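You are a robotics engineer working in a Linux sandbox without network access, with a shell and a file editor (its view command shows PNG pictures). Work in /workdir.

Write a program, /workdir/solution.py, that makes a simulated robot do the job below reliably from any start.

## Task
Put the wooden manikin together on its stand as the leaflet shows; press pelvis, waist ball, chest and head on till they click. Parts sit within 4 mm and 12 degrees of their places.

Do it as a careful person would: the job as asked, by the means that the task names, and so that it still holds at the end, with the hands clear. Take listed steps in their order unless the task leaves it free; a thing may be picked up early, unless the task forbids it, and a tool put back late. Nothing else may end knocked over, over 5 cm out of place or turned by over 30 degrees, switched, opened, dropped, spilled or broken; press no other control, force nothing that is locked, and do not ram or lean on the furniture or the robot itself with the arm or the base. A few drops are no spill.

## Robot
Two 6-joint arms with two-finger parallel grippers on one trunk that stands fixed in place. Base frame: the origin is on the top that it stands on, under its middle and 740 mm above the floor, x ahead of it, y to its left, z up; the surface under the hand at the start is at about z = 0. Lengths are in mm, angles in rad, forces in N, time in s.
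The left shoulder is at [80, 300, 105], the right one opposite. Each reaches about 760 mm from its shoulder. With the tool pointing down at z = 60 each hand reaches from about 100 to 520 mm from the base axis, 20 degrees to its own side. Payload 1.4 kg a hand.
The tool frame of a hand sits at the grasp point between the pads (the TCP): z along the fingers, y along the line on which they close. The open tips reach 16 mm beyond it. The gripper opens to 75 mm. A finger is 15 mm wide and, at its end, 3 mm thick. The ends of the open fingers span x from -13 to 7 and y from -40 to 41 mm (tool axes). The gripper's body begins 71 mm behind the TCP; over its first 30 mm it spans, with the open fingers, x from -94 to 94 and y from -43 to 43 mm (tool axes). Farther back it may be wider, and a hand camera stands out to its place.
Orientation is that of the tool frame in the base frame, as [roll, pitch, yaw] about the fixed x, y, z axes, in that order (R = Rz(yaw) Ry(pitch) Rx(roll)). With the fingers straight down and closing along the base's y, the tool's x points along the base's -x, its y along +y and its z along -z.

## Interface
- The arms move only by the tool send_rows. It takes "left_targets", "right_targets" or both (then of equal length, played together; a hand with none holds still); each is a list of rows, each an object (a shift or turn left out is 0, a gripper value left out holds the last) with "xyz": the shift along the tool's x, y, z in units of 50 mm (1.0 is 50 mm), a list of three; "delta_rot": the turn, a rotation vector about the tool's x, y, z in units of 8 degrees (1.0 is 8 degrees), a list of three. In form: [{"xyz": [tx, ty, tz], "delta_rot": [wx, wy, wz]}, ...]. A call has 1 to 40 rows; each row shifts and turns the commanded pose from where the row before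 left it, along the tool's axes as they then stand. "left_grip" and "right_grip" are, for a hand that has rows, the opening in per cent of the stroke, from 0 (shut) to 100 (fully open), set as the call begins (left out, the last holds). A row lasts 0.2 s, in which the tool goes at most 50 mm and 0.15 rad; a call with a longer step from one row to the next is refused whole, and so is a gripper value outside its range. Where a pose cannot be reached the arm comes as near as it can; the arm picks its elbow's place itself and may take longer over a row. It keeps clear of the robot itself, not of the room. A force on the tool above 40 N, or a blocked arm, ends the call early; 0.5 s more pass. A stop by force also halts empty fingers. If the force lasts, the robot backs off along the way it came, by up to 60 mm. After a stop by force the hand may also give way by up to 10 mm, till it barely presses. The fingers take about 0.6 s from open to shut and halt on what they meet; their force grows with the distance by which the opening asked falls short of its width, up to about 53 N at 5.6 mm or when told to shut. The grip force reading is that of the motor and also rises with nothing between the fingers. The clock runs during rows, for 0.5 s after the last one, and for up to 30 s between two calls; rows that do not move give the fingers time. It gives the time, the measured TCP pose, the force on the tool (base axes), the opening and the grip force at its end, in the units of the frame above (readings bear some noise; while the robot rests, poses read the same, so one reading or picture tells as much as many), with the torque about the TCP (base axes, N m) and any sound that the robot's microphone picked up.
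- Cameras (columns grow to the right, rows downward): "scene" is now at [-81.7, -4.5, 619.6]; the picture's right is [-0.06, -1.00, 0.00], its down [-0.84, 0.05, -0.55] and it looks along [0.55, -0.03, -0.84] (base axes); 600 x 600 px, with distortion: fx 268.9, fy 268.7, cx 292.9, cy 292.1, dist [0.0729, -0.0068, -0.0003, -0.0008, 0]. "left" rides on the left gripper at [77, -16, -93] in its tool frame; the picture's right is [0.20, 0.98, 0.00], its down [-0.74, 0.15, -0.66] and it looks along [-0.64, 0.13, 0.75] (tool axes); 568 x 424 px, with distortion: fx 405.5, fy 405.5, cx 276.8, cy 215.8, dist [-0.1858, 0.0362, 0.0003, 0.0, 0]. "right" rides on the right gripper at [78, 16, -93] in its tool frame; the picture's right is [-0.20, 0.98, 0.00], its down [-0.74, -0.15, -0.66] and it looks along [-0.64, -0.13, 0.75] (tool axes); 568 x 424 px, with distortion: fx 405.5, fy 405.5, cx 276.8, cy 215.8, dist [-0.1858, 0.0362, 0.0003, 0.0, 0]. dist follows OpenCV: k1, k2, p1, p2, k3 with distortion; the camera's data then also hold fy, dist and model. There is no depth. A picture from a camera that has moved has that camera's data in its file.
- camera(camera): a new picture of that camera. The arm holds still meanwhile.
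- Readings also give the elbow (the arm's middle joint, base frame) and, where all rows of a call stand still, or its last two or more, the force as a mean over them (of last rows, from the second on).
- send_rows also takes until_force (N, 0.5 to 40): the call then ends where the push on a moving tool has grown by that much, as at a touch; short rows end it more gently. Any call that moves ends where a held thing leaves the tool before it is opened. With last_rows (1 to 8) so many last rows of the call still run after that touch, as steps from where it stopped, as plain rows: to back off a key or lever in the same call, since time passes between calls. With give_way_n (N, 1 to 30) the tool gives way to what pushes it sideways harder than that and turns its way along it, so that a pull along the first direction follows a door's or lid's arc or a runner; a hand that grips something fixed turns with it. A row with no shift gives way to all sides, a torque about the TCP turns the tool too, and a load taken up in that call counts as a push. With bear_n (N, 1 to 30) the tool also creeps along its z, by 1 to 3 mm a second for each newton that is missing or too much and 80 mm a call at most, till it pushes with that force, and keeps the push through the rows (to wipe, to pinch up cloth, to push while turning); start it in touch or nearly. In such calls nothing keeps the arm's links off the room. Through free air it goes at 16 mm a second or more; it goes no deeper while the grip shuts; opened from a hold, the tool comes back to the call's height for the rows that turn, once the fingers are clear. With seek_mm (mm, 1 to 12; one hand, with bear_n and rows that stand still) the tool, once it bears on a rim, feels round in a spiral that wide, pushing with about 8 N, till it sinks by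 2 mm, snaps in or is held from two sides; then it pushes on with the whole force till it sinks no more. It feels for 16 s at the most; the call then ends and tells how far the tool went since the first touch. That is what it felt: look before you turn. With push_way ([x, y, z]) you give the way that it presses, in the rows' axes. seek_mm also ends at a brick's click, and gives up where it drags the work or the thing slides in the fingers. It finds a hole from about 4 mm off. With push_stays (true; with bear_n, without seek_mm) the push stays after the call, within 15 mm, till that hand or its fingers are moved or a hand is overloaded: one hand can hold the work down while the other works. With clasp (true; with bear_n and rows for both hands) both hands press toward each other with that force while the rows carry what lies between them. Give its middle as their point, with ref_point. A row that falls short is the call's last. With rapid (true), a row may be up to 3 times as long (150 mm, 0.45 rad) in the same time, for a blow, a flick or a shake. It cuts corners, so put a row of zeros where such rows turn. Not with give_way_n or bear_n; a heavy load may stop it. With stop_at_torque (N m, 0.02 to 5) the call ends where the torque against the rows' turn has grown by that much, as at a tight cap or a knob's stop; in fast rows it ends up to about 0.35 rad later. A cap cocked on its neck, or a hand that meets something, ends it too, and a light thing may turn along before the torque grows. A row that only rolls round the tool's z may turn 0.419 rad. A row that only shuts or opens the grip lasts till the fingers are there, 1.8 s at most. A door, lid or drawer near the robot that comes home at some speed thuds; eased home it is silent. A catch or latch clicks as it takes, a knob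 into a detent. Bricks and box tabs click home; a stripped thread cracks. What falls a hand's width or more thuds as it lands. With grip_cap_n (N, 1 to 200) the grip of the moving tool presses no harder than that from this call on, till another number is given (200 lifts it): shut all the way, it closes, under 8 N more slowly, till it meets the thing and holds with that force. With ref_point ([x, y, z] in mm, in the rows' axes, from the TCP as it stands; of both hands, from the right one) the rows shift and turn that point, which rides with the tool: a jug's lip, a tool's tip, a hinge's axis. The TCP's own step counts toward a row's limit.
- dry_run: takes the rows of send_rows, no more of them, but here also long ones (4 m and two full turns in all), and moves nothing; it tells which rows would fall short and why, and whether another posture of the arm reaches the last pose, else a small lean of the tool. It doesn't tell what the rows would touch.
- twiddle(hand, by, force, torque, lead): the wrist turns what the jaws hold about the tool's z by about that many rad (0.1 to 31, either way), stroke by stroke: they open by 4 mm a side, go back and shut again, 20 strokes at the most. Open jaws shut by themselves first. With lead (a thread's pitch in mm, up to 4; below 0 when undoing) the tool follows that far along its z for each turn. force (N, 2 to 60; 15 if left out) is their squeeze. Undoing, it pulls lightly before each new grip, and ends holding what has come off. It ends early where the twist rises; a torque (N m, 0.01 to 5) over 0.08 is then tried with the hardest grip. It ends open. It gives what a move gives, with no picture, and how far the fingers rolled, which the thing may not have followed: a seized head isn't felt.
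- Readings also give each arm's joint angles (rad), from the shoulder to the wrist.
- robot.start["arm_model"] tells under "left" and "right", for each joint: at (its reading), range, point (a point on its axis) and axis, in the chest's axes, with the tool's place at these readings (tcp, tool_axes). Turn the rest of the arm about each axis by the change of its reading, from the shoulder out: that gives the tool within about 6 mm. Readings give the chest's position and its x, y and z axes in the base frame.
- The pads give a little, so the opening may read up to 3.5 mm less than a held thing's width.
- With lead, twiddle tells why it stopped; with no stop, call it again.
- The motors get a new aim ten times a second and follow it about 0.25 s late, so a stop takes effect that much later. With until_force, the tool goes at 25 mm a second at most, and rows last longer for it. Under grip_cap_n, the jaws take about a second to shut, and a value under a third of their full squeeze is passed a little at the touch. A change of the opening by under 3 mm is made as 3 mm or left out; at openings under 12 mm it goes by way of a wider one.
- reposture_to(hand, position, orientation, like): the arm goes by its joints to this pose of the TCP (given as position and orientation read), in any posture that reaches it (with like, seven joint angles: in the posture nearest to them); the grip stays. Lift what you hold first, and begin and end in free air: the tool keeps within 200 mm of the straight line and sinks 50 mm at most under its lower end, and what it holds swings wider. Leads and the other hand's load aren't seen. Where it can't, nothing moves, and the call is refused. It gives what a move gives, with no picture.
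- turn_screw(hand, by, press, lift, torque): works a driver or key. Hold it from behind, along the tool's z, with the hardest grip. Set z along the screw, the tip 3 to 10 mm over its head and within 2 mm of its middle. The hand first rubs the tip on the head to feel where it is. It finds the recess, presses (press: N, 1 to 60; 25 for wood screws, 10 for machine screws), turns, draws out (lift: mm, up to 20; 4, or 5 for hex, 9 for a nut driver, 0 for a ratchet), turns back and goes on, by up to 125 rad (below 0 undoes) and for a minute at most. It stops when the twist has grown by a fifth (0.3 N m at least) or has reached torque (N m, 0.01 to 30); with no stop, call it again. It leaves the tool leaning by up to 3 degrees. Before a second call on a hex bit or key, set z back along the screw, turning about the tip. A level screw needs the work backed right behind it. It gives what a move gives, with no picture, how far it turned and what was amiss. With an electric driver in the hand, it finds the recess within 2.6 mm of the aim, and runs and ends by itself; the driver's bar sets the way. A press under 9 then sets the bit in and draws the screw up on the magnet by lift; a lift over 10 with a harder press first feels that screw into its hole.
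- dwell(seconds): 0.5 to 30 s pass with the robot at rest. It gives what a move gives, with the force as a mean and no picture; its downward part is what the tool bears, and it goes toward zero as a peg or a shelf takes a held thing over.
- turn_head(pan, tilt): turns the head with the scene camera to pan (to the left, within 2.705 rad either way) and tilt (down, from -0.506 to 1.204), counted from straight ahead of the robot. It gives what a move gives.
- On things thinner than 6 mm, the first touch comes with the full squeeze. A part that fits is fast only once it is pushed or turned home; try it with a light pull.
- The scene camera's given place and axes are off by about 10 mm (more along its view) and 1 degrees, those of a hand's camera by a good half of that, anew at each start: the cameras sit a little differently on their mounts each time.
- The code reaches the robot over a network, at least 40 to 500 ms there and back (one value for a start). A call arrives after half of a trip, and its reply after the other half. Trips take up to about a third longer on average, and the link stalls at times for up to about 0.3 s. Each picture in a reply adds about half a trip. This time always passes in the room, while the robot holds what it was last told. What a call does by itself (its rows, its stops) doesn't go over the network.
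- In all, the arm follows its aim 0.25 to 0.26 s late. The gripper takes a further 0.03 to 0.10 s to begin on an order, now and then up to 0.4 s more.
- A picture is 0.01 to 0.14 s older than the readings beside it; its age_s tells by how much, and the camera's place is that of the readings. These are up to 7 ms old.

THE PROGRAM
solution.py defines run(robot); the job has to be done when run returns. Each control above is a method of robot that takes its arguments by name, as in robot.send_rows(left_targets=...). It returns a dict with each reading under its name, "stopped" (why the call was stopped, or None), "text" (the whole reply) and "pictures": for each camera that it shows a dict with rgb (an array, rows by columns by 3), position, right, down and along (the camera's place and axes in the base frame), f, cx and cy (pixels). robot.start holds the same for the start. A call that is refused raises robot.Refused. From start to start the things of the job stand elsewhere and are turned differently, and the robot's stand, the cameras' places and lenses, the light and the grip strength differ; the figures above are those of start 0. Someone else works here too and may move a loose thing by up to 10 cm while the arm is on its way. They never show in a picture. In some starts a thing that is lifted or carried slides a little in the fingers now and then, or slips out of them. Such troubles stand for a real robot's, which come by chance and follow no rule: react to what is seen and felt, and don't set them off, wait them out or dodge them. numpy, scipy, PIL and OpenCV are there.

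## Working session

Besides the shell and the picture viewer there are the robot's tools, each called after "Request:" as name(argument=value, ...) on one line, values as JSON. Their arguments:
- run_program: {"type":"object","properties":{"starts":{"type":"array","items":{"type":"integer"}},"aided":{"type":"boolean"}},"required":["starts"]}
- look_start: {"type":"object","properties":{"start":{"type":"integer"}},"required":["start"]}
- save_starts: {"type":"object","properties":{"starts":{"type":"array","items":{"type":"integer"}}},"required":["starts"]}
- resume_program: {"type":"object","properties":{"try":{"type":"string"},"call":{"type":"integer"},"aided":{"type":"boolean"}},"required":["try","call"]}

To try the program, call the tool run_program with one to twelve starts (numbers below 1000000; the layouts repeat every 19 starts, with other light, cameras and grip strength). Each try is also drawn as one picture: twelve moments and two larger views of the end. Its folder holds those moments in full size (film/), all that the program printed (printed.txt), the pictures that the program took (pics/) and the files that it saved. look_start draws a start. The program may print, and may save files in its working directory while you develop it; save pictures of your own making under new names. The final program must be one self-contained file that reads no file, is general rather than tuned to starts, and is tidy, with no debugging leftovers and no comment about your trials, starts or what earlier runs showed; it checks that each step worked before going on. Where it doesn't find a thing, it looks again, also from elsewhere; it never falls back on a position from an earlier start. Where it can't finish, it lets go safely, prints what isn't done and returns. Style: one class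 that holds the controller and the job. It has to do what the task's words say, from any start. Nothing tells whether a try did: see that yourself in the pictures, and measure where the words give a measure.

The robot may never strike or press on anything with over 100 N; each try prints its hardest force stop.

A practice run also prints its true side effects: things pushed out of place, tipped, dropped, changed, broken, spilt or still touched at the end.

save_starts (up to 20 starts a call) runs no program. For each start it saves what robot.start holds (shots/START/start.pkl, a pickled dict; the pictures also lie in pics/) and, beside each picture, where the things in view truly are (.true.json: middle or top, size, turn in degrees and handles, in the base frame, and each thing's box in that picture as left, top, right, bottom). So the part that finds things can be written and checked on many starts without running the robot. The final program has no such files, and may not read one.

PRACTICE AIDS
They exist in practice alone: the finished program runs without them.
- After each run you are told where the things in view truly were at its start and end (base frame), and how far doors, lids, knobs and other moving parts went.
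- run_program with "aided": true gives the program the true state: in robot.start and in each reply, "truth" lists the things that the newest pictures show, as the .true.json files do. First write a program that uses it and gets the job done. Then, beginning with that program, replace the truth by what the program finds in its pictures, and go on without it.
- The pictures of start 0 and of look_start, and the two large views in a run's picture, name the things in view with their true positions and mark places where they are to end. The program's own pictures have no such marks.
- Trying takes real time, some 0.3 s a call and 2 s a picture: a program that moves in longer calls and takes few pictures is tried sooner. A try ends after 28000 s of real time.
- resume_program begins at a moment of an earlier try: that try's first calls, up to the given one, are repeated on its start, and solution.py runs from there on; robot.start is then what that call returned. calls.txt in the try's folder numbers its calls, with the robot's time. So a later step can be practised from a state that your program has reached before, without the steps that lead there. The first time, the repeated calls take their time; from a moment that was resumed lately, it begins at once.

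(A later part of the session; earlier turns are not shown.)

```bash
cd /workdir/dev; cat src/70_planning.py
```

```text
    # ------------------------------------------------------------ planning

    def seat_pose(self, seat):
        return self.figure.pose @ seat_on_stand(seat)

    def staleness(self, hand, joints):
        """A cost for postures like those that a hand has already tried since the last part went on."""
        return sum(2 * np.exp(-(np.nan_to_num(joint_span(joints, tried)) / 120) ** 2) for tried in self.arms[hand].tried)

    def pose_costs(self, hand, tools, gaps, manner, balls=None):
        """What it costs to take or leave something at each of some tool poses; infinite where that cannot be done.

        Without balls only the table and the arm's reach are minded. A hand that already holds a part
        makes do with less room.
        """
        holds = self.arms[hand].held is not None
        slack, costs = max(manner.slack, 4.0 * holds), np.full(len(tools), np.inf)
        keep = np.nonzero(tools[:, 2, 2] < 0.35 + slack / 20)[0]
        keep = keep[joint_room(solve_joints(hand, tools[keep])) > 0]
        heights = self.headroom(hand, tools[keep], gaps[keep]) + slack / 4 + 3.5 * holds
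        keep, heights = keep[heights > 0.4], heights[heights > 0.4]
        if not len(keep):
            return costs
        stages = [tools[keep] @ shift(UP * -manner.standoff * share) for share in (0, 0.5, 1)]
        stages.append(shift(UP * manner.rise) @ tools[keep] @ shift(UP * -manner.back))
        joints = np.array([self.joints_for(hand, stage) for stage in stages]).reshape(4, -1, 6)
        ease, room = (joint_room(joints) + np.c_[[0, 0.03, 0.1, 0]]).min(0), np.full(len(keep), AMPLE_ROOM)
        balls = None if balls is None else np.r_[balls, self.link_cover(OTHER[hand], PARK)]
        for stage, stricter in zip(joints, (0, 0, slack * 0.8, 0)) if balls is not None else ():
            alive = (ease > 0.06 - slack / 100) & (room > 1.5 - slack)
            if alive.any():
                clear = self.clearance(hand, stage[alive], gaps[keep][alive], balls, tuck=manner.tuck)
                room[alive] = np.minimum(room[alive], clear - stricter)
        costs[keep] = np.where((ease > 0.06 - slack / 100) & (room > 1.5 - slack), 1.5 * (1 - ease / 0.35).clip(0) ** 2
                               + 3 * (1 - room / 9).clip(0) ** 2 + (2 - heights).clip(0), np.inf)
        costs[keep] += self.staleness(hand, joints[0])
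        return costs

    def grasp_costs(self, hand, kind, pose, manner, wanted=True, balls=None, grasps=None):
        """The cost of each grasp with a part at a pose, for each of the part's spins."""
        grasps = grasps or kind.grasps
        costs = np.full((len(grasps.poses), len(kind.spins)), np.inf)
        i, j = np.nonzero(np.broadcast_to(wanted & (grasps.fit | (manner is not FITTING)), costs.shape[::-1]).T)
        tools = (pose @ kind.spins)[j] @ grasps.poses[i]
        costs[i, j] = self.pose_costs(hand, tools, opening(grasps.widths[i], manner), manner, balls)
        if manner is FITTING:
            pixels = project(self.mount(hand), (inverse(tools) @ pose)[:, :3, 3])[0]
            steepness = unit((pose - tools @ self.mount(hand))[:, :3, 3])[:, 2]
            costs[i, j] += 5 * steepness ** 2 + (np.abs(pixels - CENTRE) > 0.7 * CENTRE).any(1)
        else:
            costs[i, j] += 0.6 * (1 + tools[:, 2, 2])
        return costs

    def taking_costs(self, thing, manner):
        """For each hand, what it costs to take a thing with each grasp and spin."""
        balls = self.obstacles(thing)
        grasps = thing.kind.grasps
        return {hand: self.grasp_costs(hand, thing.kind, thing.pose, manner, grasps.fit | self.on_table(thing), balls)
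                - grasps.worth[:, None] for hand in HANDS}

    def fitting_costs(self, thing, goals):
        """For each hand, what it costs to fit a part at the best of some goals with each grasp."""
        balls = self.obstacles(thing)
        return {hand: np.min([self.grasp_costs(hand, thing.kind, goal, FITTING, balls=balls).min(1) for goal in goals], 0)
                for hand in HANDS if goals}

    def plan_direct(self, thing, taking, onward, purpose):
        """The cheapest grasp for a thing, given what each costs to take and to go on with."""
        kind, totals = thing.kind, np.array([taking[hand] + onward[hand][:, None] for hand in HANDS])
        side, number, spin = np.unravel_index(totals.argmin(), totals.shape)
        return Record(cost=totals.min(), hand=HANDS[side], thing=thing, purpose=purpose, width=kind.grasps.widths[number],
                      grasp=kind.spins[spin] @ kind.grasps.poses[number])

    def plan_stopover(self, thing, taking, fitting):
        """The cheapest grasp with which to put a thing down more handily."""
        balls, (poses, costs) = self.obstacles(thing), self.stopovers(thing, fitting)
        onward = {hand: np.full(len(taking[hand]), np.inf) for hand in HANDS}
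        costs, best = costs + STOPOVER_COST + 2 * thing.stopovers, np.inf
        for k, hand in product(costs.argsort(), HANDS):
            wanted = taking[hand].min(1) + costs[k] < best - 0.5
            if wanted.any():
                wanted[(taking[hand].min(1) + self.grasp_costs(hand, thing.kind, poses[k], LEAVING, wanted).min(1))
                       .argsort()[200 // len(thing.kind.spins):]] = False
                leaving = self.grasp_costs(hand, thing.kind, poses[k], LEAVING, wanted, balls).min(1) + costs[k]
                if (taking[hand].min(1) + leaving).min() < best: thing.goal = poses[k]  #D
                onward[hand] = np.minimum(onward[hand], leaving)
                best = min(best, (taking[hand].min(1) + leaving).min())
        return self.plan_direct(thing, taking, onward, "put down")

    def plan_handover(self, thing, giver, grasps, widths, costs, fitting):
        """How a hand that holds a part with one of some grasps can pass it to the other hand for fitting.

        Gives the giving hand's plan, with its joint readings at the meeting and the other hand's plan.
        """
        kind, taker, best = thing.kind, OTHER[giver], Record(cost=np.inf)
        onward = np.where(kind.grasps.widths > THIN, fitting[taker] - kind.grasps.worth, np.inf)
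        if not np.isfinite(costs).any() or not np.isfinite(onward).any():
            return best
        i, j = (self.chance.choice(len(each), 3000, p=softmax(-each / 1.5)) for each in (costs, onward))
        takes = self.chance.choice(kind.spins, 3000) @ kind.grasps.poses[j]
        relative, totals = inverse(grasps[i]) @ takes, costs[i] + onward[j] + HANDOVER_COST
        pairs = np.nonzero(relative[:, 2, 2] < 0.1)[0][:500]
        rooms = np.array([hands_room(giver, relative[k], widths[i[k]], kind.grasps.widths[j[k]]) for k in pairs])
        totals[pairs] += 3 * (1 - rooms / 10).clip(0) ** 2
        pairs = pairs[rooms > 2]
        tools = make_pose(Rotation.random(12000, self.chance).as_matrix(), self.chance.uniform(MEETING_LOW, MEETING_HIGH, (12000, 3)))
        tools = tools[joint_room(solve_joints(giver, tools)) > 0.25]
        balls = self.obstacles(thing)
        for k in pairs[totals[pairs].argsort()][:60]:
            if totals[k] > best.cost:
                break
            ease = joint_room(solve_joints(taker, tools @ relative[k]))
            for tool in tools[(-ease).argsort()[:min(8, (ease > 0.2).sum())]]:
                giving = self.joints_for(giver, tool @ shift(np.outer([0, -MEETING.standoff], UP)))
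                taking = self.joints_for(taker, tool @ relative[k] @ shift(np.outer([0, -MEETING.standoff], UP)))
                if (joint_room(np.r_[giving, taking]).min() > 0.15
                        and self.clearance(giver, giving, OPEN_GAP, balls, carry(inverse(grasps[i[k]]), kind.rough_skin)).min() > 10
                        and self.clearance(taker, taking, OPEN_GAP, balls).min() > 10
                        and self.clearance(taker, taking[1:], OPEN_GAP, self.arm_cover(giver, giving[0])).min() > 2):
                    best = Record(cost=totals[k], hand=giver, thing=thing, purpose="hand over", width=widths[i[k]],
                                  grasp=grasps[i[k]], joints=giving[0],
                                  then=Record(hand=taker, thing=thing, purpose="fit", manner=MEETING,
                                              width=kind.grasps.widths[j[k]], grasp=takes[k]))
                    break
        return best

    def plan_part(self, thing, goals, tight):
        """The cheapest way to begin taking a loose part to one of some goals, or else just to a free spot."""
        manner = ((UNHOOKING, PRISING), (PICKING, SQUEEZING))[int(self.on_table(thing))][tight]
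        kind, taking = thing.kind, self.taking_costs(thing, manner)
        if not np.isfinite([*taking.values()]).any():
            return Record(cost=np.inf)
        fitting = self.fitting_costs(thing, goals)
        plans = [self.plan_direct(thing, taking, fitting, "fit")] if goals else []
        if not plans or plans[0].cost > STOPOVER_COST + 2:
            plans.append(self.plan_stopover(thing, taking, fitting))
        if goals and min(plan.cost for plan in plans) > HANDOVER_COST + 2:
            grasps = (kind.spins @ kind.grasps.poses[:, None]).reshape(-1, 4, 4)
            plans += [self.plan_handover(thing, hand, grasps, kind.grasps.widths.repeat(len(kind.spins)), taking[hand].ravel(), fitting)
                      for hand in HANDS]
        return Record(**vars(min(plans, key=lambda plan: plan.cost)), manner=manner)

    def free_spots(self, thing):
        """Places on the table with room round them, before the stand and to either side of it."""
        places = np.mgrid[130:430:10, -270:230:10].reshape(2, -1).T
        balls = self.obstacles(thing)
        balls = balls[balls[:, 2] < 120]
        distance, nearest = cKDTree(balls[:, :2]).query(places)
        on_edge = self.floor(places, 45) != self.floor(places, -45)
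        room = np.minimum(distance - balls[nearest, 3], 85) - 100 * on_edge
        spots = np.array([places[(room - 0.2 * np.linalg.norm(places - wish, axis=1)).argmax()]
                          for wish in ((190, 0), (300, 140), (300, -170))])
        return np.c_[spots, self.floor(spots)]

    def retaking_cost(self, kind, pose, onward, balls):
        """The least cost of taking a part anew from a pose, given what it costs each hand to go on with each grasp."""
        least = UNKNOWN_COST + self.chance.random()
        for hand in onward:
            costs = onward[hand] - kind.grasps.worth
            rough = costs + self.grasp_costs(hand, kind, pose, PICKING, costs < least).min(1)
            wanted = rough < np.sort(rough)[60 // len(kind.spins) + 3:].min(initial=least)
            least = min(least, (costs + self.grasp_costs(hand, kind, pose, PICKING, wanted, balls).min(1)).min())
        return least

    def stopovers(self, thing, fitting):
        """Poses in which a part could be put down to be taken anew, and what it costs to go on from each.

        From each it is to go to its seat, or else to stand better. A foot may be left leaning, for it
        settles on its sole.
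        """
        kind, balls, spots = thing.kind, self.obstacles(thing), self.free_spots(thing)
        poses, costs, onward = [], [], dict(fitting if thing.pose[2, 2] < 0.97 else {})
        for spot, rotation in product(spots, headings(kind, np.eye(3), 18) if kind is not ARM else ()):
            cost = self.retaking_cost(kind, resting(kind, rotation, spot), fitting, balls)
            for lean in (0, 0.42, -0.42) if kind is FOOT else (0,):
                poses.append(resting(kind, rotation @ about(0, lean), spot))
                costs.append(cost + 2 * abs(lean))
        costs = [min(cost, min(costs) + STOPOVER_COST + 2 + cost / 10) for cost in costs]
        for hand, (pose, cost) in product(onward, zip(poses, costs)):
            leaving = self.grasp_costs(hand, kind, pose, LEAVING, kind.grasps.fit).min(1)
            onward[hand] = np.minimum(onward[hand], leaving + cost + STOPOVER_COST)
        for spot, rest in product(spots, kind.rests):
            for rotation in headings(kind, rest, 12) if rest[2, 2] < 0.99 else ():
                poses.append(resting(kind, rotation, spot))
                costs.append(self.retaking_cost(kind, poses[-1], onward, balls) + 2 * (1 - rest[2, 2]))
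        return poses, np.array(costs)

    def last_resorts(self, hand):
        """Poses just over free spots that the held part gets into with the fingers pointing down."""
        arm = self.arms[hand]
        spots = self.free_spots(arm.held)[:, None] + UP * CRUISING_HEIGHT
        tools = make_pose(about(2, np.arange(12) * np.pi / 6) @ about(1, np.pi), spots).reshape(-1, 4, 4)
        tools[:, 2, 3] -= self.headroom(hand, tools, self.gap(hand), self.load(hand)) - 2
        return tools @ arm.grasp

    def plan_placing(self, hand, goals, manner, extras=0.0):
        """Which of some poses suits the held part as it lies in the fingers: its number, spun form and cost, or None."""
        arm = self.arms[hand]
        kind, balls = arm.held.kind, self.obstacles()
        grasps = Record(poses=inverse(arm.grasp)[None], widths=np.array([self.gap(hand) + 1.5]), fit=True)
        costs = np.array([self.grasp_costs(hand, kind, goal, manner, balls=balls, grasps=grasps)[0] for goal in goals])
        costs += np.reshape(extras, (-1, 1))
        number, spin = np.unravel_index(costs.argmin(), costs.shape)
        log('placing costs',costs.min(1)[:4],costs.min())  #D
        return Record(number=number, pose=goals[number] @ kind.spins[spin], cost=costs.min()) if np.isfinite(costs.min()) else None

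    def camera_posts(self, hand, point, dips, distances, count):
        """Random joint readings at which a hand's camera looks at a point, with the camera's places."""
        heading, roll, nod, shake, dip, distance = self.chance.uniform(
            *zip((0, 2 * np.pi), (0, 2 * np.pi), (-0.33, 0.05), (-0.25, 0.25), dips, distances), (count, 6)).T
        rotations = about(2, heading) @ about(1, np.pi / 2 + dip) @ about(2, roll)
        eyes = point - rotations[..., 2] * distance[:, None]
        tools = make_pose(rotations @ about(0, nod) @ about(1, shake), eyes) @ inverse(self.mount(hand))
        keep = np.nonzero(joint_room(solve_joints(hand, tools)) > 0.14)[0]
        keep = keep[self.headroom(hand, tools[keep], OPEN_GAP, self.load(hand)) > 20]
        return self.joints_for(hand, tools[keep]), eyes[keep]

    def best_posts(self, hand, point, joints, eyes, costs, balls, screens):
        """Of some posts for a camera, the cheap ones that have room and a clear sight of a point: their numbers and costs."""
        keep = costs.argsort()[:1500]
        keep = keep[self.clearance(hand, joints[keep], OPEN_GAP, balls, self.load(hand)) >= AMPLE_ROOM][:50] if len(keep) else keep
        screens = screens + [(piece, thing.pose, 2.0, thing) for thing in self.things for piece in thing.kind.pieces
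                             if thing.pose is not None and not self.holder(thing)
                             and np.linalg.norm((carry(thing.pose, piece.middle) - point)[:2]) > 27]
        marks = point + np.array(list(product((-10, 10), (-14, 14), (-8, 2, 14))))
        for k in keep:
            own_hand = hand_screens(hand, self.links(hand, joints[k])[-1], OPEN_GAP)
            costs[k] += 5 * np.any([hidden_by(piece, carry(inverse(pose), eyes[k]), carry(inverse(pose), marks), margin)
                                    for piece, pose, margin, _ in screens + own_hand], 0).mean()
        return keep[costs[keep].argsort()]

    def plan_watching(self, hand, point, working, dip):
        """Joint readings, best first, from which a hand's camera sees a point across the other camera's view.

        The other arm is to go through some joint readings, and does its fine work between the first two.
        """
        joints, eyes = self.camera_posts(hand, point, (-0.25, 1.0), (170, 300), 40000)
        other, ways = OTHER[hand], unit(point - eyes)
        other_tool = self.links(other, (working[0] + 2 * working[1]) / 3)[-1]
        other_way = unit(point - (other_tool @ self.mount(other))[:3, 3])
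        costs = (3 * (ways @ other_way) ** 2 + 3 * (ways[:, 2] + dip) ** 2 + np.linalg.norm(point - eyes, axis=1) / 120
                 + joint_span(joints, self.joints(hand)) / 1500 + self.staleness(hand, joints))
        balls = np.concatenate([self.obstacles(), *(self.arm_cover(other, stage, 25) for stage in working)])
        keep = self.best_posts(hand, point, joints, eyes, costs, balls, hand_screens(other, other_tool, self.gap(other), PALM))
        log('watch',len(keep),costs[keep][:2],ways[keep[:1]],other_way)  #D
        return joints[keep]

    def plan_viewing(self, point, views):
        """A hand and joint readings for one more view of a point from above, unlike the views that there are."""
        offers = []
        for hand in HANDS:
            joints, eyes = self.camera_posts(hand, point, (0.6, 1.45), (270, 380), 6000)
            costs = (joint_span(joints, self.joints(hand)) / 1200 + (self.arms[hand].held is not None)
                     + (1 - self.headroom(hand, self.links(hand, joints)[-1], OPEN_GAP) / CRUISING_HEIGHT).clip(0) * 5)
            for view in views:
                costs += 3 * np.exp(-(angle_between(eyes - point, view.pose[:3, 3] - point) / 0.5) ** 2)
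            offers += [(costs[k], hand, joints[k]) for k in self.best_posts(hand, point, joints, eyes, costs, self.obstacles(), [])[:1]]
        if not offers:
            raise Setback("no camera gets a view")
        return min(offers, key=lambda offer: offer[0])[1:]
```

```bash
cd /workdir/dev; cat src/50_core.py
```

```text
# ---------------------------------------------------------------- the controller and the job

ROW_SHIFT, ROW_TURN, MOST_ROWS = 50.0, np.radians(8), 40
PARK = np.radians([-25, -35, 115, 45, 90, 0])
SURVEY = {"left": np.radians([[13, -34, 106, 80, 106, -76], [52, 18, 74, 75, 131, -106], [64, 21, 63, 80, 120, -55],
                              [42, 33, 40, 70, 108, 10], [45, 6, 77, 68, 49, 56], [38, 4, 87, 78, 36, 65],
                              [36, -6, 88, 63, 48, 86], [51, 7, 86, 46, 31, 75], [25, -30, 109, 80, 76, 103],
                              [11, -9, 85, 80, 31, 80], [-12, -4, 88, 78, 34, 89], [23, -1, 123, -29, 41, 82]]),
          "right": np.radians([[4, -22, 116, 77, 32, 63], [-3, -31, 107, 65, 30, 92], [-4, -31, 107, 75, 62, 75],
                               [43, -18, 91, 78, 88, 104], [44, 5, 89, 62, 50, 87], [19, 16, 77, 61, 39, 101],
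                               [37, -7, 124, -19, 115, 82], [53, 5, 77, 80, 110, -58], [34, 23, 52, 76, 95, -46],
                               [-4, -18, 105, 65, 102, -105], [11, -27, 107, 80, 103, -106],
                               [5, -40, 119, 80, 117, -100], [42, -2, 118, -6, 142, -78]])}
UNSEEN_HEIGHT = 190.0
MAST = np.array([(0, 0, z, 45) for z in range(0, 640, 40)], float)
TRAVEL_MARGIN, CRUISING_HEIGHT = 8.0, 110.0
GONE, DOUBTFUL, STILL_THERE, FOUND, CERTAIN = 0.15, 0.25, 0.33, 0.48, 0.62        # shares of a thing's outline
# How far a view may be from where the joint readings put it.
FIXED_VIEW, SURVEY_VIEW, LOOSE_VIEW = np.repeat([(0.05, 0.0002), (0.25, 0.0008), (1.2, 0.004)], 3, axis=1)
GRIP_FORCE, PRESS_FORCES = 30.0, (4, 7, 10, 13, 16, 20, 24, 28, 32)
LIFT, HOVER = 30.0, 3.5
PINCH = UP * 5                      # about where the pads meet a part, in the tool's frame
MEETING_LOW, MEETING_HIGH = (170, -170, 150), (330, 130, 300)
STOPOVER_COST, HANDOVER_COST, UNKNOWN_COST = 1.5, 3.0, 9.0
MOST_MOVES, MOST_SETBACKS = 150, 12

Setback = RuntimeError


def make_manner(spare, slack=0.0, tuck=0.0, standoff=40.0, rise=LIFT, back=0.0):
    """A way to go about a grasp.

    The fingers open wider than the part by the spare. Slack is how much of the room round the hand is given up,
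    tuck how much of that towards its own arm. The hand comes straight on from the standoff; with the part it
    rises and draws back.
    """
    return Record(spare=spare, slack=slack, tuck=tuck, standoff=standoff, rise=rise, back=back)


PICKING, SQUEEZING = make_manner(15), make_manner(8, slack=4.5, tuck=16, rise=9, back=40)
UNHOOKING, PRISING = make_manner(9, rise=20), make_manner(8, slack=4.5, rise=20)
MEETING, LEAVING, FITTING = make_manner(11, standoff=60, rise=0), make_manner(10), make_manner(7, rise=22)


class ManikinBuilder:
    def __init__(self, robot):
        self.robot = robot
        self.reading = robot.start
        self.chance = np.random.default_rng(0)
        self.arms = {hand: Record(errors=np.zeros(ERROR_COUNT), play=np.zeros(6), trim=np.zeros(3), aim=self.read_pose(hand),
                                  mount=None, held=None, grasp=None, pinched=None, width=0.0, purpose=None, barred=[], tried=[])
                     for hand in HANDS}
        self.things, self.seats, self.furniture = [], make_seats(), MAST
        self.figure = None                  # the stand with the parts that are on it
        self.clues, self.searched = [], []  # places at which to look for missing things, and those looked at
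        self.clicked = False

    # ------------------------------------------------------------ readings

    def read_pose(self, hand):
        rotation = Rotation.from_euler("xyz", self.reading[hand + "_orientation"]).as_matrix()
        return make_pose(rotation, self.reading[hand + "_position"])

    def joints(self, hand):
        return solve_joints(hand, self.read_pose(hand))

    def gap(self, hand):
        return float(self.reading[hand + "_finger_gap"])

    def has_lost_hold(self, hand):
        arm = self.arms[hand]
        return arm.held is not None and self.gap(hand) < max(arm.width - 5, EMPTY_GAP)

    def links(self, hand, joints, play=0.0):
        return true_links(hand, joints, play, self.arms[hand].errors)

    def tool(self, hand):
        """Where the tool truly is."""
        return self.links(hand, self.joints(hand), self.arms[hand].play)[-1]

    def joints_for(self, hand, pose):
        """The joint readings at which the tool truly has a pose, or each of several."""
        errors = self.arms[hand].errors
        angles = solve_joints(hand, inverse(foot_error(hand, errors)) @ pose)
        return angles - errors[6:12] - sag(hand, angles)

    # ------------------------------------------------------------ moving

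    def send(self, hand, aims, rest=0, **options):
        """Takes the commanded pose through some poses. A move that is cut short is a setback."""
        arm = self.arms[hand]
        aims = list(aims)
        aims += [aims[-1] if aims else arm.aim] * rest
        for first in range(0, len(aims), MOST_ROWS):
            batch = aims[first:first + MOST_ROWS]
            steps = [inverse(a) @ b for a, b in zip([arm.aim] + batch, batch)]
            rows = [{"xyz": (step[:3, 3] / ROW_SHIFT).tolist(),
                     "delta_rot": (turn_vector(step[:3, :3]) / ROW_TURN).tolist()} for step in steps]
            before = self.joints(hand)
            self.reading = self.robot.send_rows(**{hand + "_targets": rows}, **options)
            arm.play = np.clip(arm.play + np.nan_to_num(self.joints(hand) - before) / 0.003, -1, 1)
            arm.aim = batch[-1]
            self.clicked |= any(sound in str(self.reading.get("heard")) for sound in ("snap", "click"))
            self.log_move(hand, len(rows), options)  #D
            if self.reading["stopped"] or "out of reach" in self.reading["text"]:
                reason = self.reading["stopped"] or "out of reach"
                self.reset_aim(hand)
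                raise Setback(f"the {hand} arm stopped: {reason}")
            if self.has_lost_hold(hand):
                raise Setback(f"the {arm.held.kind.name} has left the tool")

    def reset_aim(self, hand):
        """Makes the pose at which a stopped arm has come to rest its commanded one."""
        arm, reading = self.arms[hand], self.robot.dwell(seconds=1.5)
        self.reading = reading
        arm.aim, arm.trim = self.read_pose(hand), np.zeros(3)
        with suppress(self.robot.Refused):
            self.reading = self.robot.reposture_to(hand=hand, position=reading[hand + "_position"],
                                                   orientation=reading[hand + "_orientation"],
                                                   like=reading[hand + "_joint angles"])

    def grip(self, hand, gap, **options):
        """Opens the fingers to a gap, or shuts them."""
        gap = min(gap, OPEN_GAP)
        if not gap or abs(gap - self.gap(hand)) > 2.5:
            self.send(hand, [], 1, **{hand + "_grip": float(100 * gap / OPEN_GAP)}, **options)
            if gap and abs(gap - self.gap(hand)) > 2.5:
                self.send(hand, [], 2)

    def glide(self, hand, pose, step=10.0, rest=0):
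        """Takes the tool straight to a pose."""
        arm = self.arms[hand]
        joints = self.joints_for(hand, pose)
        if joint_room(joints) < 0:
            raise Setback(f"the {hand} arm does not reach")
        way = deviation(shift(arm.trim) @ link_poses(hand, joints)[-1], arm.aim)
        count = int(max(np.linalg.norm(way[:3]), 170 * np.linalg.norm(way[3:])) / step) + 1
        self.send(hand, [nudge(arm.aim, way * share) for share in np.arange(1, count + 1) / count], rest)

    def settle(self, hand, pose, within, step=10.0):
        """Glides to a pose and trims the command till the soft joints have truly got there."""
        for _ in range(3):
            self.glide(hand, pose, step, rest=1)
            miss = deviation(pose, self.tool(hand))[:3]
            if np.linalg.norm(miss * (1, 1, 0.45)) < within:
                break
            self.arms[hand].trim = self.arms[hand].trim + np.clip(0.7 * miss, -3, 3)

    def ease(self, hand, way, stir=0.0):
        """Shifts the command slowly. With a radius to stir by it circles on the way, so that what touches slides."""
        count = max(int(np.linalg.norm(way) / 1.2) + 1, int(4 * stir))
        shares = np.arange(1, count + 1) / count
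        circles = about(2, np.arange(count) * 1.3 + self.chance.uniform(0, 7))[..., 0]
        ways = np.outer(shares, way) + circles * stir * np.sqrt(np.sin(np.pi * shares).clip(0))[:, None]
        self.send(hand, shift(ways) @ self.arms[hand].aim, 1)

    def follow(self, hand, path, step=28.0, rest=0):
        """Goes along straight lines between joint readings."""
        arm = self.arms[hand]
        arm.trim = np.zeros(3)
        last, aims = solve_joints(hand, arm.aim), []
        for joints in path:
            fine = link_poses(hand, np.linspace(last, joints, 21))[-1]
            rates = [(np.linalg.norm(way[:3]) / step, np.linalg.norm(way[3:]) / (step * 0.0045))
                     for way in map(deviation, fine[1:], fine[:-1])]
            aims += list(link_poses(hand, np.linspace(last, joints, int(20 * np.max(rates)) + 2)[1:])[-1])
            last = joints
        try:
            self.send(hand, aims, rest)
        except Setback as setback:
            onward = solve_joints(hand, np.array(aims))
            nearest = joint_span(onward, self.joints(hand)).argmin()
            if "left the tool" not in str(setback):
                arm.barred.append(onward[min(nearest + 2, len(aims) - 1)])
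            raise
        if len(aims) > 3:
            lately = self.joints(hand) - solve_joints(hand, aims[-3])
            arm.play = np.where(np.abs(lately) > 0.012, np.sign(lately), arm.play)

    def standing_off(self, hand, tool, manner):
        """The pose from which the tool comes straight on to another: as far back as is wanted and within reach."""
        poses = tool @ shift(np.outer(np.linspace(0.3, 1, 8) * -manner.standoff, UP))
        return poses[np.nonzero(joint_room(self.joints_for(hand, poses)) > 0.02)[0].max(initial=0)]

    def travel(self, hand, joints, rest=0):
        """Goes to some joint readings round all that is in the way, the other arm going aside if need be."""
        path = self.find_path(hand, self.joints(hand), joints)
        aside = None if path else self.find_path(OTHER[hand], self.joints(OTHER[hand]), PARK)
        if aside:
            self.follow(OTHER[hand], aside)
            path = self.find_path(hand, self.joints(hand), joints)
        if not path:
            raise Setback(f"the {hand} arm finds no clear way")
        self.follow(hand, path, rest=rest)

    # ------------------------------------------------------------ keeping clear

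    def obstacles(self, *without):
        """The furniture and the things that no hand holds, as rows of (x, y, z, radius). Missing ones count where they were."""
        placed = [(thing.kind, thing.haunt if thing.pose is None else thing.pose) for thing in self.things
                  if thing not in without and not self.holder(thing)]
        return np.concatenate([self.furniture] + [as_balls(carry(pose, kind.skin), 0.5) for kind, pose in placed if pose is not None])

    def link_cover(self, hand, joints):
        """An arm without its hand, as rows of (x, y, z, radius)."""
        middles, radii = arm_balls(self.links(hand, joints))
        return np.r_[np.c_[middles, radii + 24], [np.r_[arm_foot(hand) - UP * 30, 90]]]

    def arm_cover(self, hand, joints=None, margin=12.0):
        """An arm with its hand and load, as rows of (x, y, z, radius)."""
        joints = self.joints(hand) if joints is None else joints
        tool = self.links(hand, joints)[-1]
        return np.r_[self.link_cover(hand, joints), as_balls(carry(tool, hand_skin(hand, self.gap(hand))), margin),
                     as_balls(carry(tool, self.load(hand)), margin - 9)]

    def holder(self, thing):
        return next((hand for hand, arm in self.arms.items() if arm.held is thing), None)

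    def load(self, hand):
        """Points on what a hand holds, in the tool's frame."""
        arm = self.arms[hand]
        return np.zeros((0, 3)) if arm.held is None else carry(arm.grasp, arm.held.kind.rough_skin)

    def floor(self, points, grow=4.0):
        """The height of what things rest on under each point, with the board taken as somewhat larger."""
        if self.figure is None:
            return np.full(points.shape[:-1], UNSEEN_HEIGHT)
        off_board = np.abs((points[..., :2] - self.board[:2, 3]) @ self.board[:2, :2]) - BOARD_HALF
        return np.where(np.maximum(off_board[..., 0], off_board[..., 1]) < grow, BOARD_TOP, 0.0)

    def on_table(self, thing):
        return middle_of(thing)[2] < 60 and carry(thing.pose, thing.kind.points)[:, 2].min() < BOARD_TOP + 10

    def headroom(self, hand, tools, gaps, load=np.zeros((0, 3))):
        """For each tool pose, how high hand and load are over the table."""
        fingers, palm = hand_corners(hand, tools, gaps)
        points = np.concatenate([fingers, palm - UP * 7, carry(tools, load)], -2)
        return (points[..., 2] - self.floor(points)).min(-1)

    def clearance(self, hand, joints, gaps, balls, load=np.zeros((0, 3)), tuck=0.0):
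        """For each row of joint readings, how far arm, hand and load are from some balls.

        A load may slide, so its distance counts for less. The hand may be tucked so far into its arm's safe zone.
        """
        links, gaps = self.links(hand, joints), np.broadcast_to(gaps, len(joints))
        room = np.array([hand_room(hand, tool, gap, balls) for tool, gap in zip(links[-1], gaps)])
        middles, radii = arm_balls(links)
        room = np.min([room, own_room(hand, links, gaps) + tuck, (middles[..., 2] - radii).min(1) - 2], 0)
        for barred in self.arms[hand].barred:
            room = np.minimum(room, joint_span(joints, barred) / 4 - 10)
        coarse = balls[np.unique(np.round(balls[:, :3] / 16) @ (1, 1e3, 1e6), return_index=True)[1]]
        for middle, radius in zip(middles.transpose(1, 0, 2), radii):
            room = np.minimum(room, (cdist(middle, coarse[:, :3]) - coarse[:, 3]).min(1) - radius - 8)
        if len(load):
            distance, nearest = cKDTree(balls[:, :3]).query(carry(links[-1], load))
            room = np.minimum(room, (distance - balls[nearest, 3]).min(1) / 2.5)
        return room

    def find_path(self, hand, start, goal):
        """A list of joint readings that rises, crosses over the loose things and sinks to the goal, or None."""
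        balls = np.r_[self.obstacles(), self.arm_cover(OTHER[hand])]
        gap, load = self.gap(hand), self.load(hand)

        def room(joints):
            return np.minimum(self.clearance(hand, joints, gap, balls, load, tuck),
                              self.headroom(hand, self.links(hand, joints)[-1], gap, load) - level)

        def is_free(a, b):
            line = np.linspace(a, b, int(joint_span(a, b) / 9) + 2)
            needed = np.minimum(TRAVEL_MARGIN, (margins + 0.1 * joint_span(line[:, None], ends)).min(1))
            return all((room(line[k::4]) >= needed[k::4]).all() for k in range(min(4, len(line))))

        level, ends = 0.0, np.array([start, goal])
        tuck = np.clip(1 - own_room(hand, self.links(hand, ends), [gap, gap]).min(), 0, SQUEEZING.tuck)
        margins, raised, heights = room(ends) - 1, [], []
        if margins[1] < -1:
            return None
        for end in ends:
            tool = self.links(hand, end)[-1]
            height = self.headroom(hand, tool, gap, load)
            for rise in np.linspace(max(CRUISING_HEIGHT - height, 0) if self.figure else 0, 0, 4):
                joints = self.joints_for(hand, shift(UP * rise) @ tool) if rise else end
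                if not rise or joint_room(joints) > 0.05 and is_free(end, joints):
                    break
            raised.append(joints)
            heights.append(height + rise)
        level, ends = max(min(*heights, CRUISING_HEIGHT) - 30, 0), np.array(raised)
        margins = np.minimum(room(ends) - 1, TRAVEL_MARGIN)
        between = connect(*ends, is_free, self.chance)
        return between and [joints for joints, last in zip([*between, goal], [start, *between])
                            if joints is goal or joint_span(joints, last) > 1]
```

```bash
cd /workdir/dev; cat src/80_handling.py src/90_job.py
```

```text
    # ------------------------------------------------------------ picking up and putting down

    def views_of(self, thing, hand):
        """A view from a hand, and one from the other hand if that holds the thing."""
        return [self.shoot(hand)] + ([self.shoot(OTHER[hand], LOOSE_VIEW)] if self.arms[OTHER[hand]].held is thing else [])

    def close_on(self, plan):
        """Looks at a thing from close by and shuts the fingers on it. Gives False if it is not where the plan has it."""
        hand, thing, arm = plan.hand, plan.thing, self.arms[plan.hand]
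        planned, gap = thing.pose, opening(plan.width, plan.manner)
        arm.tried.append(self.joints_for(hand, planned @ plan.grasp))
        self.grip(hand, gap)
        self.travel(hand, self.joints_for(hand, self.standing_off(hand, planned @ plan.grasp, plan.manner)), rest=3)
        self.recheck(self.views_of(thing, hand), thing)
        if thing.pose is None or np.linalg.norm(deviation(thing.pose, planned)[:3]) > 5:
            return False
        thing.pose = nearest_spin(thing.kind, thing.pose, planned)
        self.glide(hand, thing.pose @ plan.grasp @ shift(UP * -plan.manner.standoff * 0.45))
        self.settle(hand, thing.pose @ plan.grasp, 1.6, step=6)
        self.look_closely(plan)
        tool = thing.pose @ plan.grasp
        self.grip(hand, 0, grip_cap_n=GRIP_FORCE)
        if not max(plan.width - 4.5, EMPTY_GAP) < self.gap(hand) < plan.width + 3:
            self.grip(hand, max(gap, LEAST_GAP))
            self.glide(hand, self.standing_off(hand, tool, plan.manner))
            if not self.holder(thing):
                self.lose(thing)
            raise Setback(f"the fingers missed the {thing.kind.name}")
        arm.held, arm.width, arm.purpose = thing, self.gap(hand), plan.purpose
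        arm.grasp = inverse(self.tool(hand)) @ thing.pose
        arm.grasp[1, 3] = inverse(plan.grasp)[1, 3]
        arm.pinched = carry(plan.grasp, PINCH)
        return True

    def look_closely(self, plan):
        """Sees the thing between the open fingers, and shifts the hand if they are not round the right place."""
        hand, thing, before = plan.hand, plan.thing, plan.thing.pose
        views = self.views_of(thing, hand)
        self.refit(views, [expect(thing, (1.0, 1.0, 0.03, 0.05), before)], [before])
        thing.pose = nearest_spin(thing.kind, thing.pose, before) if thing.support > FOUND else before
        log('  close',thing.support,thing.seen,deviation(thing.pose,before)*[1,1,1,57,57,57],deviation(thing.pose@plan.grasp,self.tool(hand))[:3]); self.snap('close',views,[thing],carry(self.tool(hand),UP*0),40)  #D
        if np.linalg.norm(deviation(thing.pose @ plan.grasp, before @ plan.grasp)[:3]) > 1.5:
            self.settle(hand, thing.pose @ plan.grasp, 1.6, step=6)

    def draw_off(self, hand, rise):
        """Raises the held part. Where it binds on its peg or in its socket, it is eased back and rocked as it rises."""
        arm, tool = self.arms[hand], self.tool(hand)
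        start, part = arm.aim, arm.held
        for sway in (0, 0.02, 0.03, 0.04, 0.05, 0.06):
            shares = np.linspace(0, 1, 21 if sway else 5)[1:, None]
            leans = sway * np.sin(shares * (26, 18, 22) + self.chance.uniform(0, 7, 3)) * (1 - shares ** 4)
            self.send(hand, [nudge(start, step) for step in np.c_[shares * UP * rise, leans]], 2)
            log('  drawn',deviation(self.tool(hand),tool)*[1,1,1,57,57,57])  #D
            if self.tool(hand)[2, 3] > tool[2, 3] + rise - 10:
                return
            self.send(hand, [start], 1)
            self.ease(hand, -UP, 2.0)
        self.let_go(hand, LEAVING)
        raise Setback(f"the {part.kind.name} does not come off")

    def pick(self, plan):
        """Takes a loose part up and sees how it lies in the fingers. One that is not as expected is to be put down."""
        hand, part, manner = plan.hand, plan.thing, plan.manner
        if not self.close_on(plan):
            return
        raised, part.haunt = shift(UP * manner.rise) @ part.pose @ plan.grasp, part.pose
        lay = self.on_table(part)
        if not lay:
            self.draw_off(hand, PRISING.rise)
        self.glide(hand, raised, step=6, rest=2)
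        if manner.back:
            self.glide(hand, raised @ shift(UP * -manner.back), step=6, rest=2)
        self.follow_load(hand, [self.shoot(hand)], thorough=lay)
        if part.seen > 40 and part.support < DOUBTFUL:
            self.arms[hand].purpose = "put down"

    def hand_over(self, plan):
        """Holds a part out to the other hand, and lets go once that has it."""
        giver, taker = plan.hand, plan.then.hand
        self.travel(giver, plan.joints, rest=2)
        self.follow_load(giver, [self.shoot(giver)])
        plan.thing.pose = self.tool(giver) @ self.arms[giver].grasp
        slid = deviation(plan.thing.pose @ plan.then.grasp, self.tool(giver) @ inverse(plan.grasp) @ plan.then.grasp)
        if np.linalg.norm(slid * (1, 1, 1, 25, 25, 25)) < 3 and self.close_on(plan.then):
            self.let_go(giver, MEETING)
            self.follow_load(taker, [self.shoot(taker), self.shoot(giver, LOOSE_VIEW)])

    def follow_load(self, hand, views, others=(), thorough=True):
        """Finds how the held part lies in the fingers. It may have turned or slid, but stays midway between them."""
        arm, tool = self.arms[hand], self.tool(hand)
        pads = tool @ make_pose(about(0, np.pi / 2), PINCH)
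        centred = tool @ shift(carry(arm.grasp, arm.pinched) * (0, -1, 0)) @ arm.grasp
        flat_sided = arm.held.kind.symmetry == 2 and arm.width > THIN
        part = expect(arm.held, (2, 0.5, 0.01 if flat_sided else 0.04, 0.12), centred, pads)
        turned = pads @ make_pose(about(2, [0, 0.17, -0.17, 0.35, -0.35])) @ inverse(pads) @ part.pose
        guesses = [*turned, *shift(np.outer([-5, -10, -15], UP)) @ part.pose]
        self.refit(views, [part, *others], guesses if thorough else guesses[:1])
        log('  in hand',deviation(part.pose,tool@arm.grasp)*[1,1,1,57,57,57],part.support,part.seen,'side',carry(inverse(tool)@part.pose,arm.pinched)[1],*[(t.support.round(2),t.seen,(deviation(t.pose,t.prior)*[1,1,1,57,57,57]).round(1)) for t in others]); self.snap('held',views,[part,*others],carry(part.pose,UP*8),None if part.kind is not ARM else 45)  #D
        if part.support > STILL_THERE:
            arm.grasp = inverse(tool) @ part.pose

    def find_load(self, hand):
        """Finds how a part hangs that has slid through the fingers till they caught a thinner place of it."""
        arm, tool = self.arms[hand], self.tool(hand)
        part, points = arm.held, arm.held.kind.skin
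        arm.width, arm.purpose = self.gap(hand), "put down"
        layers = [points[np.abs(points[:, 2] - height) <= 2.5] @ arm.grasp[:3, :3].T for height in np.unique(5 * np.round(points[:, 2] / 5))]
        layers.sort(key=lambda layer: abs(np.ptp(layer[:, 1]) - arm.width - 1))
        guesses = [tool @ make_pose(about(1, swing), UP * depth) @ make_pose(arm.grasp[:3, :3], -layer.mean(0))
                   for layer, swing, depth in product(layers[:3], sorted(np.linspace(-1.5, 1.5, 11), key=abs), (11, 3))]
        views = [self.shoot(hand)]
        self.refit(views, [expect(part, (3, 3, 0.15, 0.15))], guesses)
        log('  hanging',part.support,part.seen,(inverse(tool)@part.pose)[:3].ravel()); self.snap('hang',views,[part])  #D
        arm.grasp = inverse(tool) @ (part.pose if part.support > DOUBTFUL else guesses[0])
        arm.pinched = carry(inverse(arm.grasp), PINCH)

    def let_go(self, hand, manner):
        """Takes the push off, opens the fingers and draws the hand back."""
        arm, tool = self.arms[hand], self.tool(hand)
        part, arm.trim = arm.held, UP * arm.trim[2].clip(0, 4)
        self.glide(hand, tool, step=6)
        part.pose, arm.held = self.tool(hand) @ arm.grasp, None
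        self.grip(hand, max(opening(self.gap(hand) + 1.5, manner), LEAST_GAP))
        self.glide(hand, self.standing_off(hand, shift(UP * 4) @ tool, manner), step=7, rest=2)

    def put_down(self, hand, pose):
        """Sets the held part down on the table and looks how it has come to rest."""
        arm = self.arms[hand]
        part = arm.held
        self.travel(hand, self.joints_for(hand, shift(UP * LIFT) @ pose @ inverse(arm.grasp)), rest=2)
        self.follow_load(hand, [self.shoot(hand)])
        self.settle(hand, shift(UP * 5) @ pose @ inverse(arm.grasp), 2.0, step=6)
        self.ease(hand, -UP * ((self.tool(hand) @ arm.grasp - pose)[2, 3] + 4))
        self.let_go(hand, LEAVING)
        pose = upright(pose, self.floor(pose[:3, 3])) if pose[2, 2] > 0.9 else pose
        part.pose, part.stopovers = make_pose(pose[:3, :3], (*part.pose[:2, 3], pose[2, 3])), part.stopovers + 1
        self.recheck([self.shoot(hand)], part)

    # ------------------------------------------------------------ fitting a part

    def both_views(self, hand):
        """A view from the working hand and one from the watching hand."""
        expect(self.figure, (1.5, 0.8, 0.004, 0.015), upright(self.figure.pose, BOARD_TOP))
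        return [self.shoot(hand), self.shoot(OTHER[hand], LOOSE_VIEW)]

    def line_up(self, hand, seat):
        """Brings the held part to just over its peg, going by both cameras."""
        arm = self.arms[hand]
        for attempt in range(5):
            self.follow_load(hand, self.both_views(hand), [self.figure], thorough=attempt < 2)
            if self.figure.support < STILL_THERE / 2:
                self.lose(self.figure)
                raise Setback("the stand is not where it was")
            pose = self.tool(hand) @ arm.grasp
            goal = shift(UP * (seat.lead + HOVER)) @ nearest_spin(seat.kind, self.seat_pose(seat), pose)
            miss = deviation(goal, pose)
            log('  miss',miss*[1,1,1,57,57,57])  #D
            if attempt and np.linalg.norm(miss * (1, 1, 0.3, 35, 35, 30)) < 1.5 + 0.2 * attempt:
                return
            self.settle(hand, goal @ inverse(arm.grasp), 1.0, step=4)

    def offset(self, hand, seat):
        """Where the held part is from its seat."""
        return (self.tool(hand) @ self.arms[hand].grasp - self.seat_pose(seat))[:3, 3]

    def is_on(self, hand, seat):
        return self.offset(hand, seat)[2] < max(seat.lead / 2, seat.kind.tight + 1.2)

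    def feel_down(self, hand, seat):
        """Lowers the held part in steps that keep it over its seat, stirring where it sticks. Gives whether it went on."""
        offset, stalls = self.offset(hand, seat), 0
        for _ in range(14):
            entered = offset[2] < seat.lead - 3
            if offset[2] < max(seat.kind.tight, 1.0) or stalls > 3:
                break
            depth = max(offset[2] + 0.5, 3) if entered else 1.5 if stalls else 3.0
            self.ease(hand, np.r_[np.clip(-0.7 * offset[:2], -1.5, 1.5), -depth], 1.2 + 0.6 * stalls)
            before, offset = offset, self.offset(hand, seat)
            stalls = stalls + 1 if before[2] - offset[2] < 0.8 and offset[2] < seat.lead + 1 else 0
            log('  down',offset,stalls)  #D
        return self.is_on(hand, seat)

    def insert(self, hand, seat):
        """Lets the held part down over its peg, lining it up anew if it stays on the tip. Gives whether it went on."""
        for _ in range(3):
            self.line_up(hand, seat)
            above = self.arms[hand].aim
            if self.feel_down(hand, seat):
                self.follow_load(hand, self.both_views(hand), [self.figure])
                log('  seated',self.offset(hand, seat))  #D
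                if self.is_on(hand, seat):
                    return True
            self.ease(hand, deviation(shift(UP * 6) @ above, self.arms[hand].aim)[:3])
        return False

    def press(self, hand, seat):
        """Pushes the held part straight down, harder and harder, till it clicks.

        The joints are springs, so each is commanded past its place by what its share of the push takes.
        """
        arm, start = self.arms[hand], self.offset(hand, seat)
        resting_joints, trim = solve_joints(hand, arm.aim), arm.trim
        ways, points = joint_axes(hand, self.links(hand, self.joints(hand)))
        levers = np.cross(ways, self.seat_pose(seat)[:3, 3] - points)
        unread = JOINT_SAG[:, None] / 1000 * levers
        give, push = levers / JOINT_STIFFNESS[:, None] + unread, np.zeros(3)
        self.grip(hand, 0, grip_cap_n=200)
        for force in PRESS_FORCES:
            slip = self.offset(hand, seat) + levers.T @ unread @ push - start * (1, 1, 0)
            log('  press',push,slip,self.reading.get(hand+'_mean force'),self.clicked)  #D
            if self.clicked or np.linalg.norm(slip[:2]) > 5 or slip[2] < -8:
                break
            push = np.r_[0.5 * slip[:2], force]
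            self.follow(hand, [resting_joints - give @ push], step=6, rest=2)
        self.follow(hand, [resting_joints], step=12, rest=1)
        arm.trim = trim

    def approach(self, hand, seat, goal):
        """Takes the held part high over its seat, and the other hand's camera to a post from which it can watch."""
        arm, watcher = self.arms[hand], OTHER[hand]
        tool = goal @ inverse(arm.grasp)
        over = self.joints_for(hand, shift(np.outer(FITTING.rise + np.arange(0, 25, 4), UP)) @ tool)
        roomy = (joint_room(over) > 0.08) & (self.clearance(hand, np.nan_to_num(over), self.gap(hand), self.obstacles()) > 3)
        stages = [over[np.nonzero(roomy)[0].max(initial=0)], *self.joints_for(hand, np.array([tool, self.standing_off(hand, tool, FITTING)]))]
        self.grip(watcher, OPEN_GAP)
        posts = self.plan_watching(watcher, goal[:3, 3] + UP * seat.lead, stages, 0.8 if seat.kind is ARM else 0.05)
        self.travel(hand, stages[0], rest=1)
        for joints in posts[:20:4]:
            path = self.find_path(watcher, self.joints(watcher), joints)
            if path:
                self.arms[watcher].tried.append(joints)
                return self.follow(watcher, path, rest=3)

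    def fit_part(self, hand, seat, goal):
        """Puts the held part on its seat, presses it home if it is to click, and lets go."""
        part, self.clicked = self.arms[hand].held, False
        for _ in range(2):
            self.approach(hand, seat, goal)
            if self.insert(hand, seat):
                break
        else:
            self.arms[hand].purpose = "put down"
            raise Setback(f"the {seat.name} does not go on")
        for _ in range(3):
            if part.kind.tight and not self.clicked:
                self.press(hand, seat)
        self.let_go(hand, FITTING)
        self.confirm(hand, seat, part)

    def confirm(self, hand, seat, part):
        """Looks whether a part that was let go sits on its seat. If so, it belongs to the figure from now on."""
        pose = nearest_spin(part.kind, self.seat_pose(seat), part.pose)
        views = self.both_views(hand)
        expect(part, (0.5, 1.0, 0.015, 0.1), pose)
        self.refit(views, [part, self.figure], shift(np.outer([0, 4, 8], UP)) @ pose)
        miss = deviation(nearest_spin(part.kind, part.pose, self.seat_pose(seat)), self.seat_pose(seat))
        log('LEFT',seat.name,miss*[1,1,1,57,57,57],part.support,part.seen,self.clicked); self.snap('left',views,[part,self.figure],carry(part.pose,UP*8),45)  #D
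        if part.support < STILL_THERE and not self.clicked:
            part.pose = pose
            self.lose(part)
        elif self.clicked or np.linalg.norm(miss[:2]) < 3 and miss[2] < 2.2 + part.kind.tight and np.linalg.norm(miss[3:]) < 0.15:
            seat.pose, seat.fast = seat_on_stand(seat), self.clicked or not part.kind.tight
            self.things.remove(part)
            self.figure.kind = figure_kind(self.seats)
            if self.emptied_seats(views):
                self.clues.append(self.figure.pose[:3, 3])
            for arm in self.arms.values():
                arm.tried, arm.barred = [], []

    # ------------------------------------------------------------ the job

    def look_round(self):
        """Raises both arms, calibrates them and finds the kit."""
        self.things = []
        for hand in HANDS:
            if self.tool(hand)[2, 3] < UNSEEN_HEIGHT:
                self.follow(hand, [self.joints(hand) - (0, 0.35, 0, 0, 0, 0)])
            self.travel(hand, PARK)
        views = self.survey()
        self.keep_survey(views)  #D
        self.find_kit(views, self.calibrate(views))
        self.things += [make_thing(kind) for kind in LOOSE_KINDS]
        unclear = self.find_loose(views, carry(self.board, (-140, 0, 0))[:2], np.array([280, 420]))
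        self.clues = unclear if self.missing() else []
        self.furnish()

    def take_next(self, kind, goals):
        """Picks up a part of a kind. If no hand gets at one, a part that is in the way is taken instead."""
        loose = [thing for thing in self.things if thing.kind.rests and thing.pose is not None]
        wanted = [thing for thing in loose if thing.kind is kind]
        near = sorted((min(np.linalg.norm(middle_of(thing) - middle_of(each)) for each in wanted), number)
                      for number, thing in enumerate(loose) if thing.kind is not kind and thing.kind is not ARM)
        choices = [(wanted, goals)] + [([loose[number]], []) for distance, number in near if distance < 130]
        for (things, aims), tight in product(choices, (False, True)):
            plan = min((self.plan_part(thing, aims, tight) for thing in things), key=lambda plan: plan.cost)
            if np.isfinite(plan.cost):
                log('PLAN',plan.thing.kind.name,plan.hand,plan.purpose,plan.manner.spare,plan.cost,plan.thing.pose[:3,3],plan.width,plan.grasp[:3,3],plan.grasp[:3,2])  #D
                return self.pick(plan)
        raise Setback(f"no hand gets at the {kind.name}")

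    def deliver(self, hand, seats):
        """Fits the held part to one of some seats. If the grasp does not allow that, it is passed on or put down."""
        arm, part = self.arms[hand], self.arms[hand].held
        goals = [self.seat_pose(seat) for seat in seats if seat.kind is part.kind]
        found = arm.purpose == "fit" and self.plan_placing(hand, goals, FITTING)
        if found:
            return self.fit_part(hand, seats[found.number], found.pose)
        fitting = self.fitting_costs(part, goals)
        poses, costs = self.stopovers(part, fitting)
        found = self.plan_placing(hand, poses, LEAVING, costs + STOPOVER_COST + 2 * part.stopovers)
        if goals and (arm.purpose != "put down" or not found):
            plan = self.plan_handover(part, hand, inverse(arm.grasp)[None], [self.gap(hand) + 1.5], np.zeros(1), fitting)
            log('handover',plan.cost,'put down',found and found.cost)  #D
            if plan.cost < (found.cost if found else np.inf):
                return self.hand_over(plan)
        found = found or self.plan_placing(hand, self.last_resorts(hand), LEAVING)
        if not found:
            raise Setback(f"there is no place to put the {part.kind.name} down")
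        self.put_down(hand, found.pose)

    def advance(self, seats):
        """Makes the next move towards filling some seats of one kind."""
        holding = [hand for hand in HANDS if self.arms[hand].held]
        needed = [thing for thing in self.missing() if thing is self.figure or seats and thing.kind is seats[0].kind]
        if len(holding) > 1:
            self.let_go(min(holding, key=lambda hand: self.arms[hand].purpose == "fit"), MEETING)
        elif self.clues:
            self.search()
            if not self.missing():
                self.clues = []
                self.furnish()
        elif needed:
            self.clues = [np.array([x, y, 0.0]) for x, y in product((200, 420), (250, -50, -350))]
            raise Setback(f"the {needed[0].kind.name} is not to be seen")
        elif holding:
            self.deliver(holding[0], seats)
        else:
            self.take_next(seats[0].kind, [self.seat_pose(seat) for seat in seats])

    def take_stock(self):
        """After a setback, finds out whether the hands still hold their parts."""
        for hand, arm in self.arms.items():
            if arm.held:
                self.reading = self.robot.dwell(seconds=1.0)
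            if self.has_lost_hold(hand) and self.gap(hand) > EMPTY_GAP:
                self.find_load(hand)
            elif self.has_lost_hold(hand):
                part, arm.held = arm.held, None
                if not self.holder(part):
                    part.pose = self.tool(hand) @ arm.grasp
                    self.lose(part, fallen=True)

    def finish(self):
        """Puts down what is still held, takes the hands away and tells how far the job has got."""
        for hand, arm in self.arms.items():
            with suppress(Setback, self.robot.Refused):
                if arm.held:
                    arm.purpose = "put down"
                    self.deliver(hand, [])
            with suppress(Setback, self.robot.Refused):
                self.travel(hand, PARK)
        undone = [seat.name + (" is not on" if seat.pose is None else " has not clicked") for seat in self.seats if not seat.fast]
        print("Not done: the " + ", the ".join(undone) + "." if undone else "The manikin is put together.")

    def build(self):
        setbacks = []
        for _ in range(MOST_MOVES):
            empty = [seat for seat in self.seats if seat.pose is None]
            if not empty and not self.clues or setbacks.count(len(empty)) >= MOST_SETBACKS:
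                break
            self.checkpoint()  #D
            try:
                if self.figure is None:
                    self.look_round()
                else:
                    self.advance([seat for seat in empty if seat.kind is empty[0].kind])
            except (Setback, self.robot.Refused) as setback:
                print("Setback:", setback)
                log('SETBACK',setback); self.count_setback()  #D
                setbacks.append(len(empty))
                self.take_stock()
        self.finish()


def run(robot):
    ManikinBuilder(robot).build()
```

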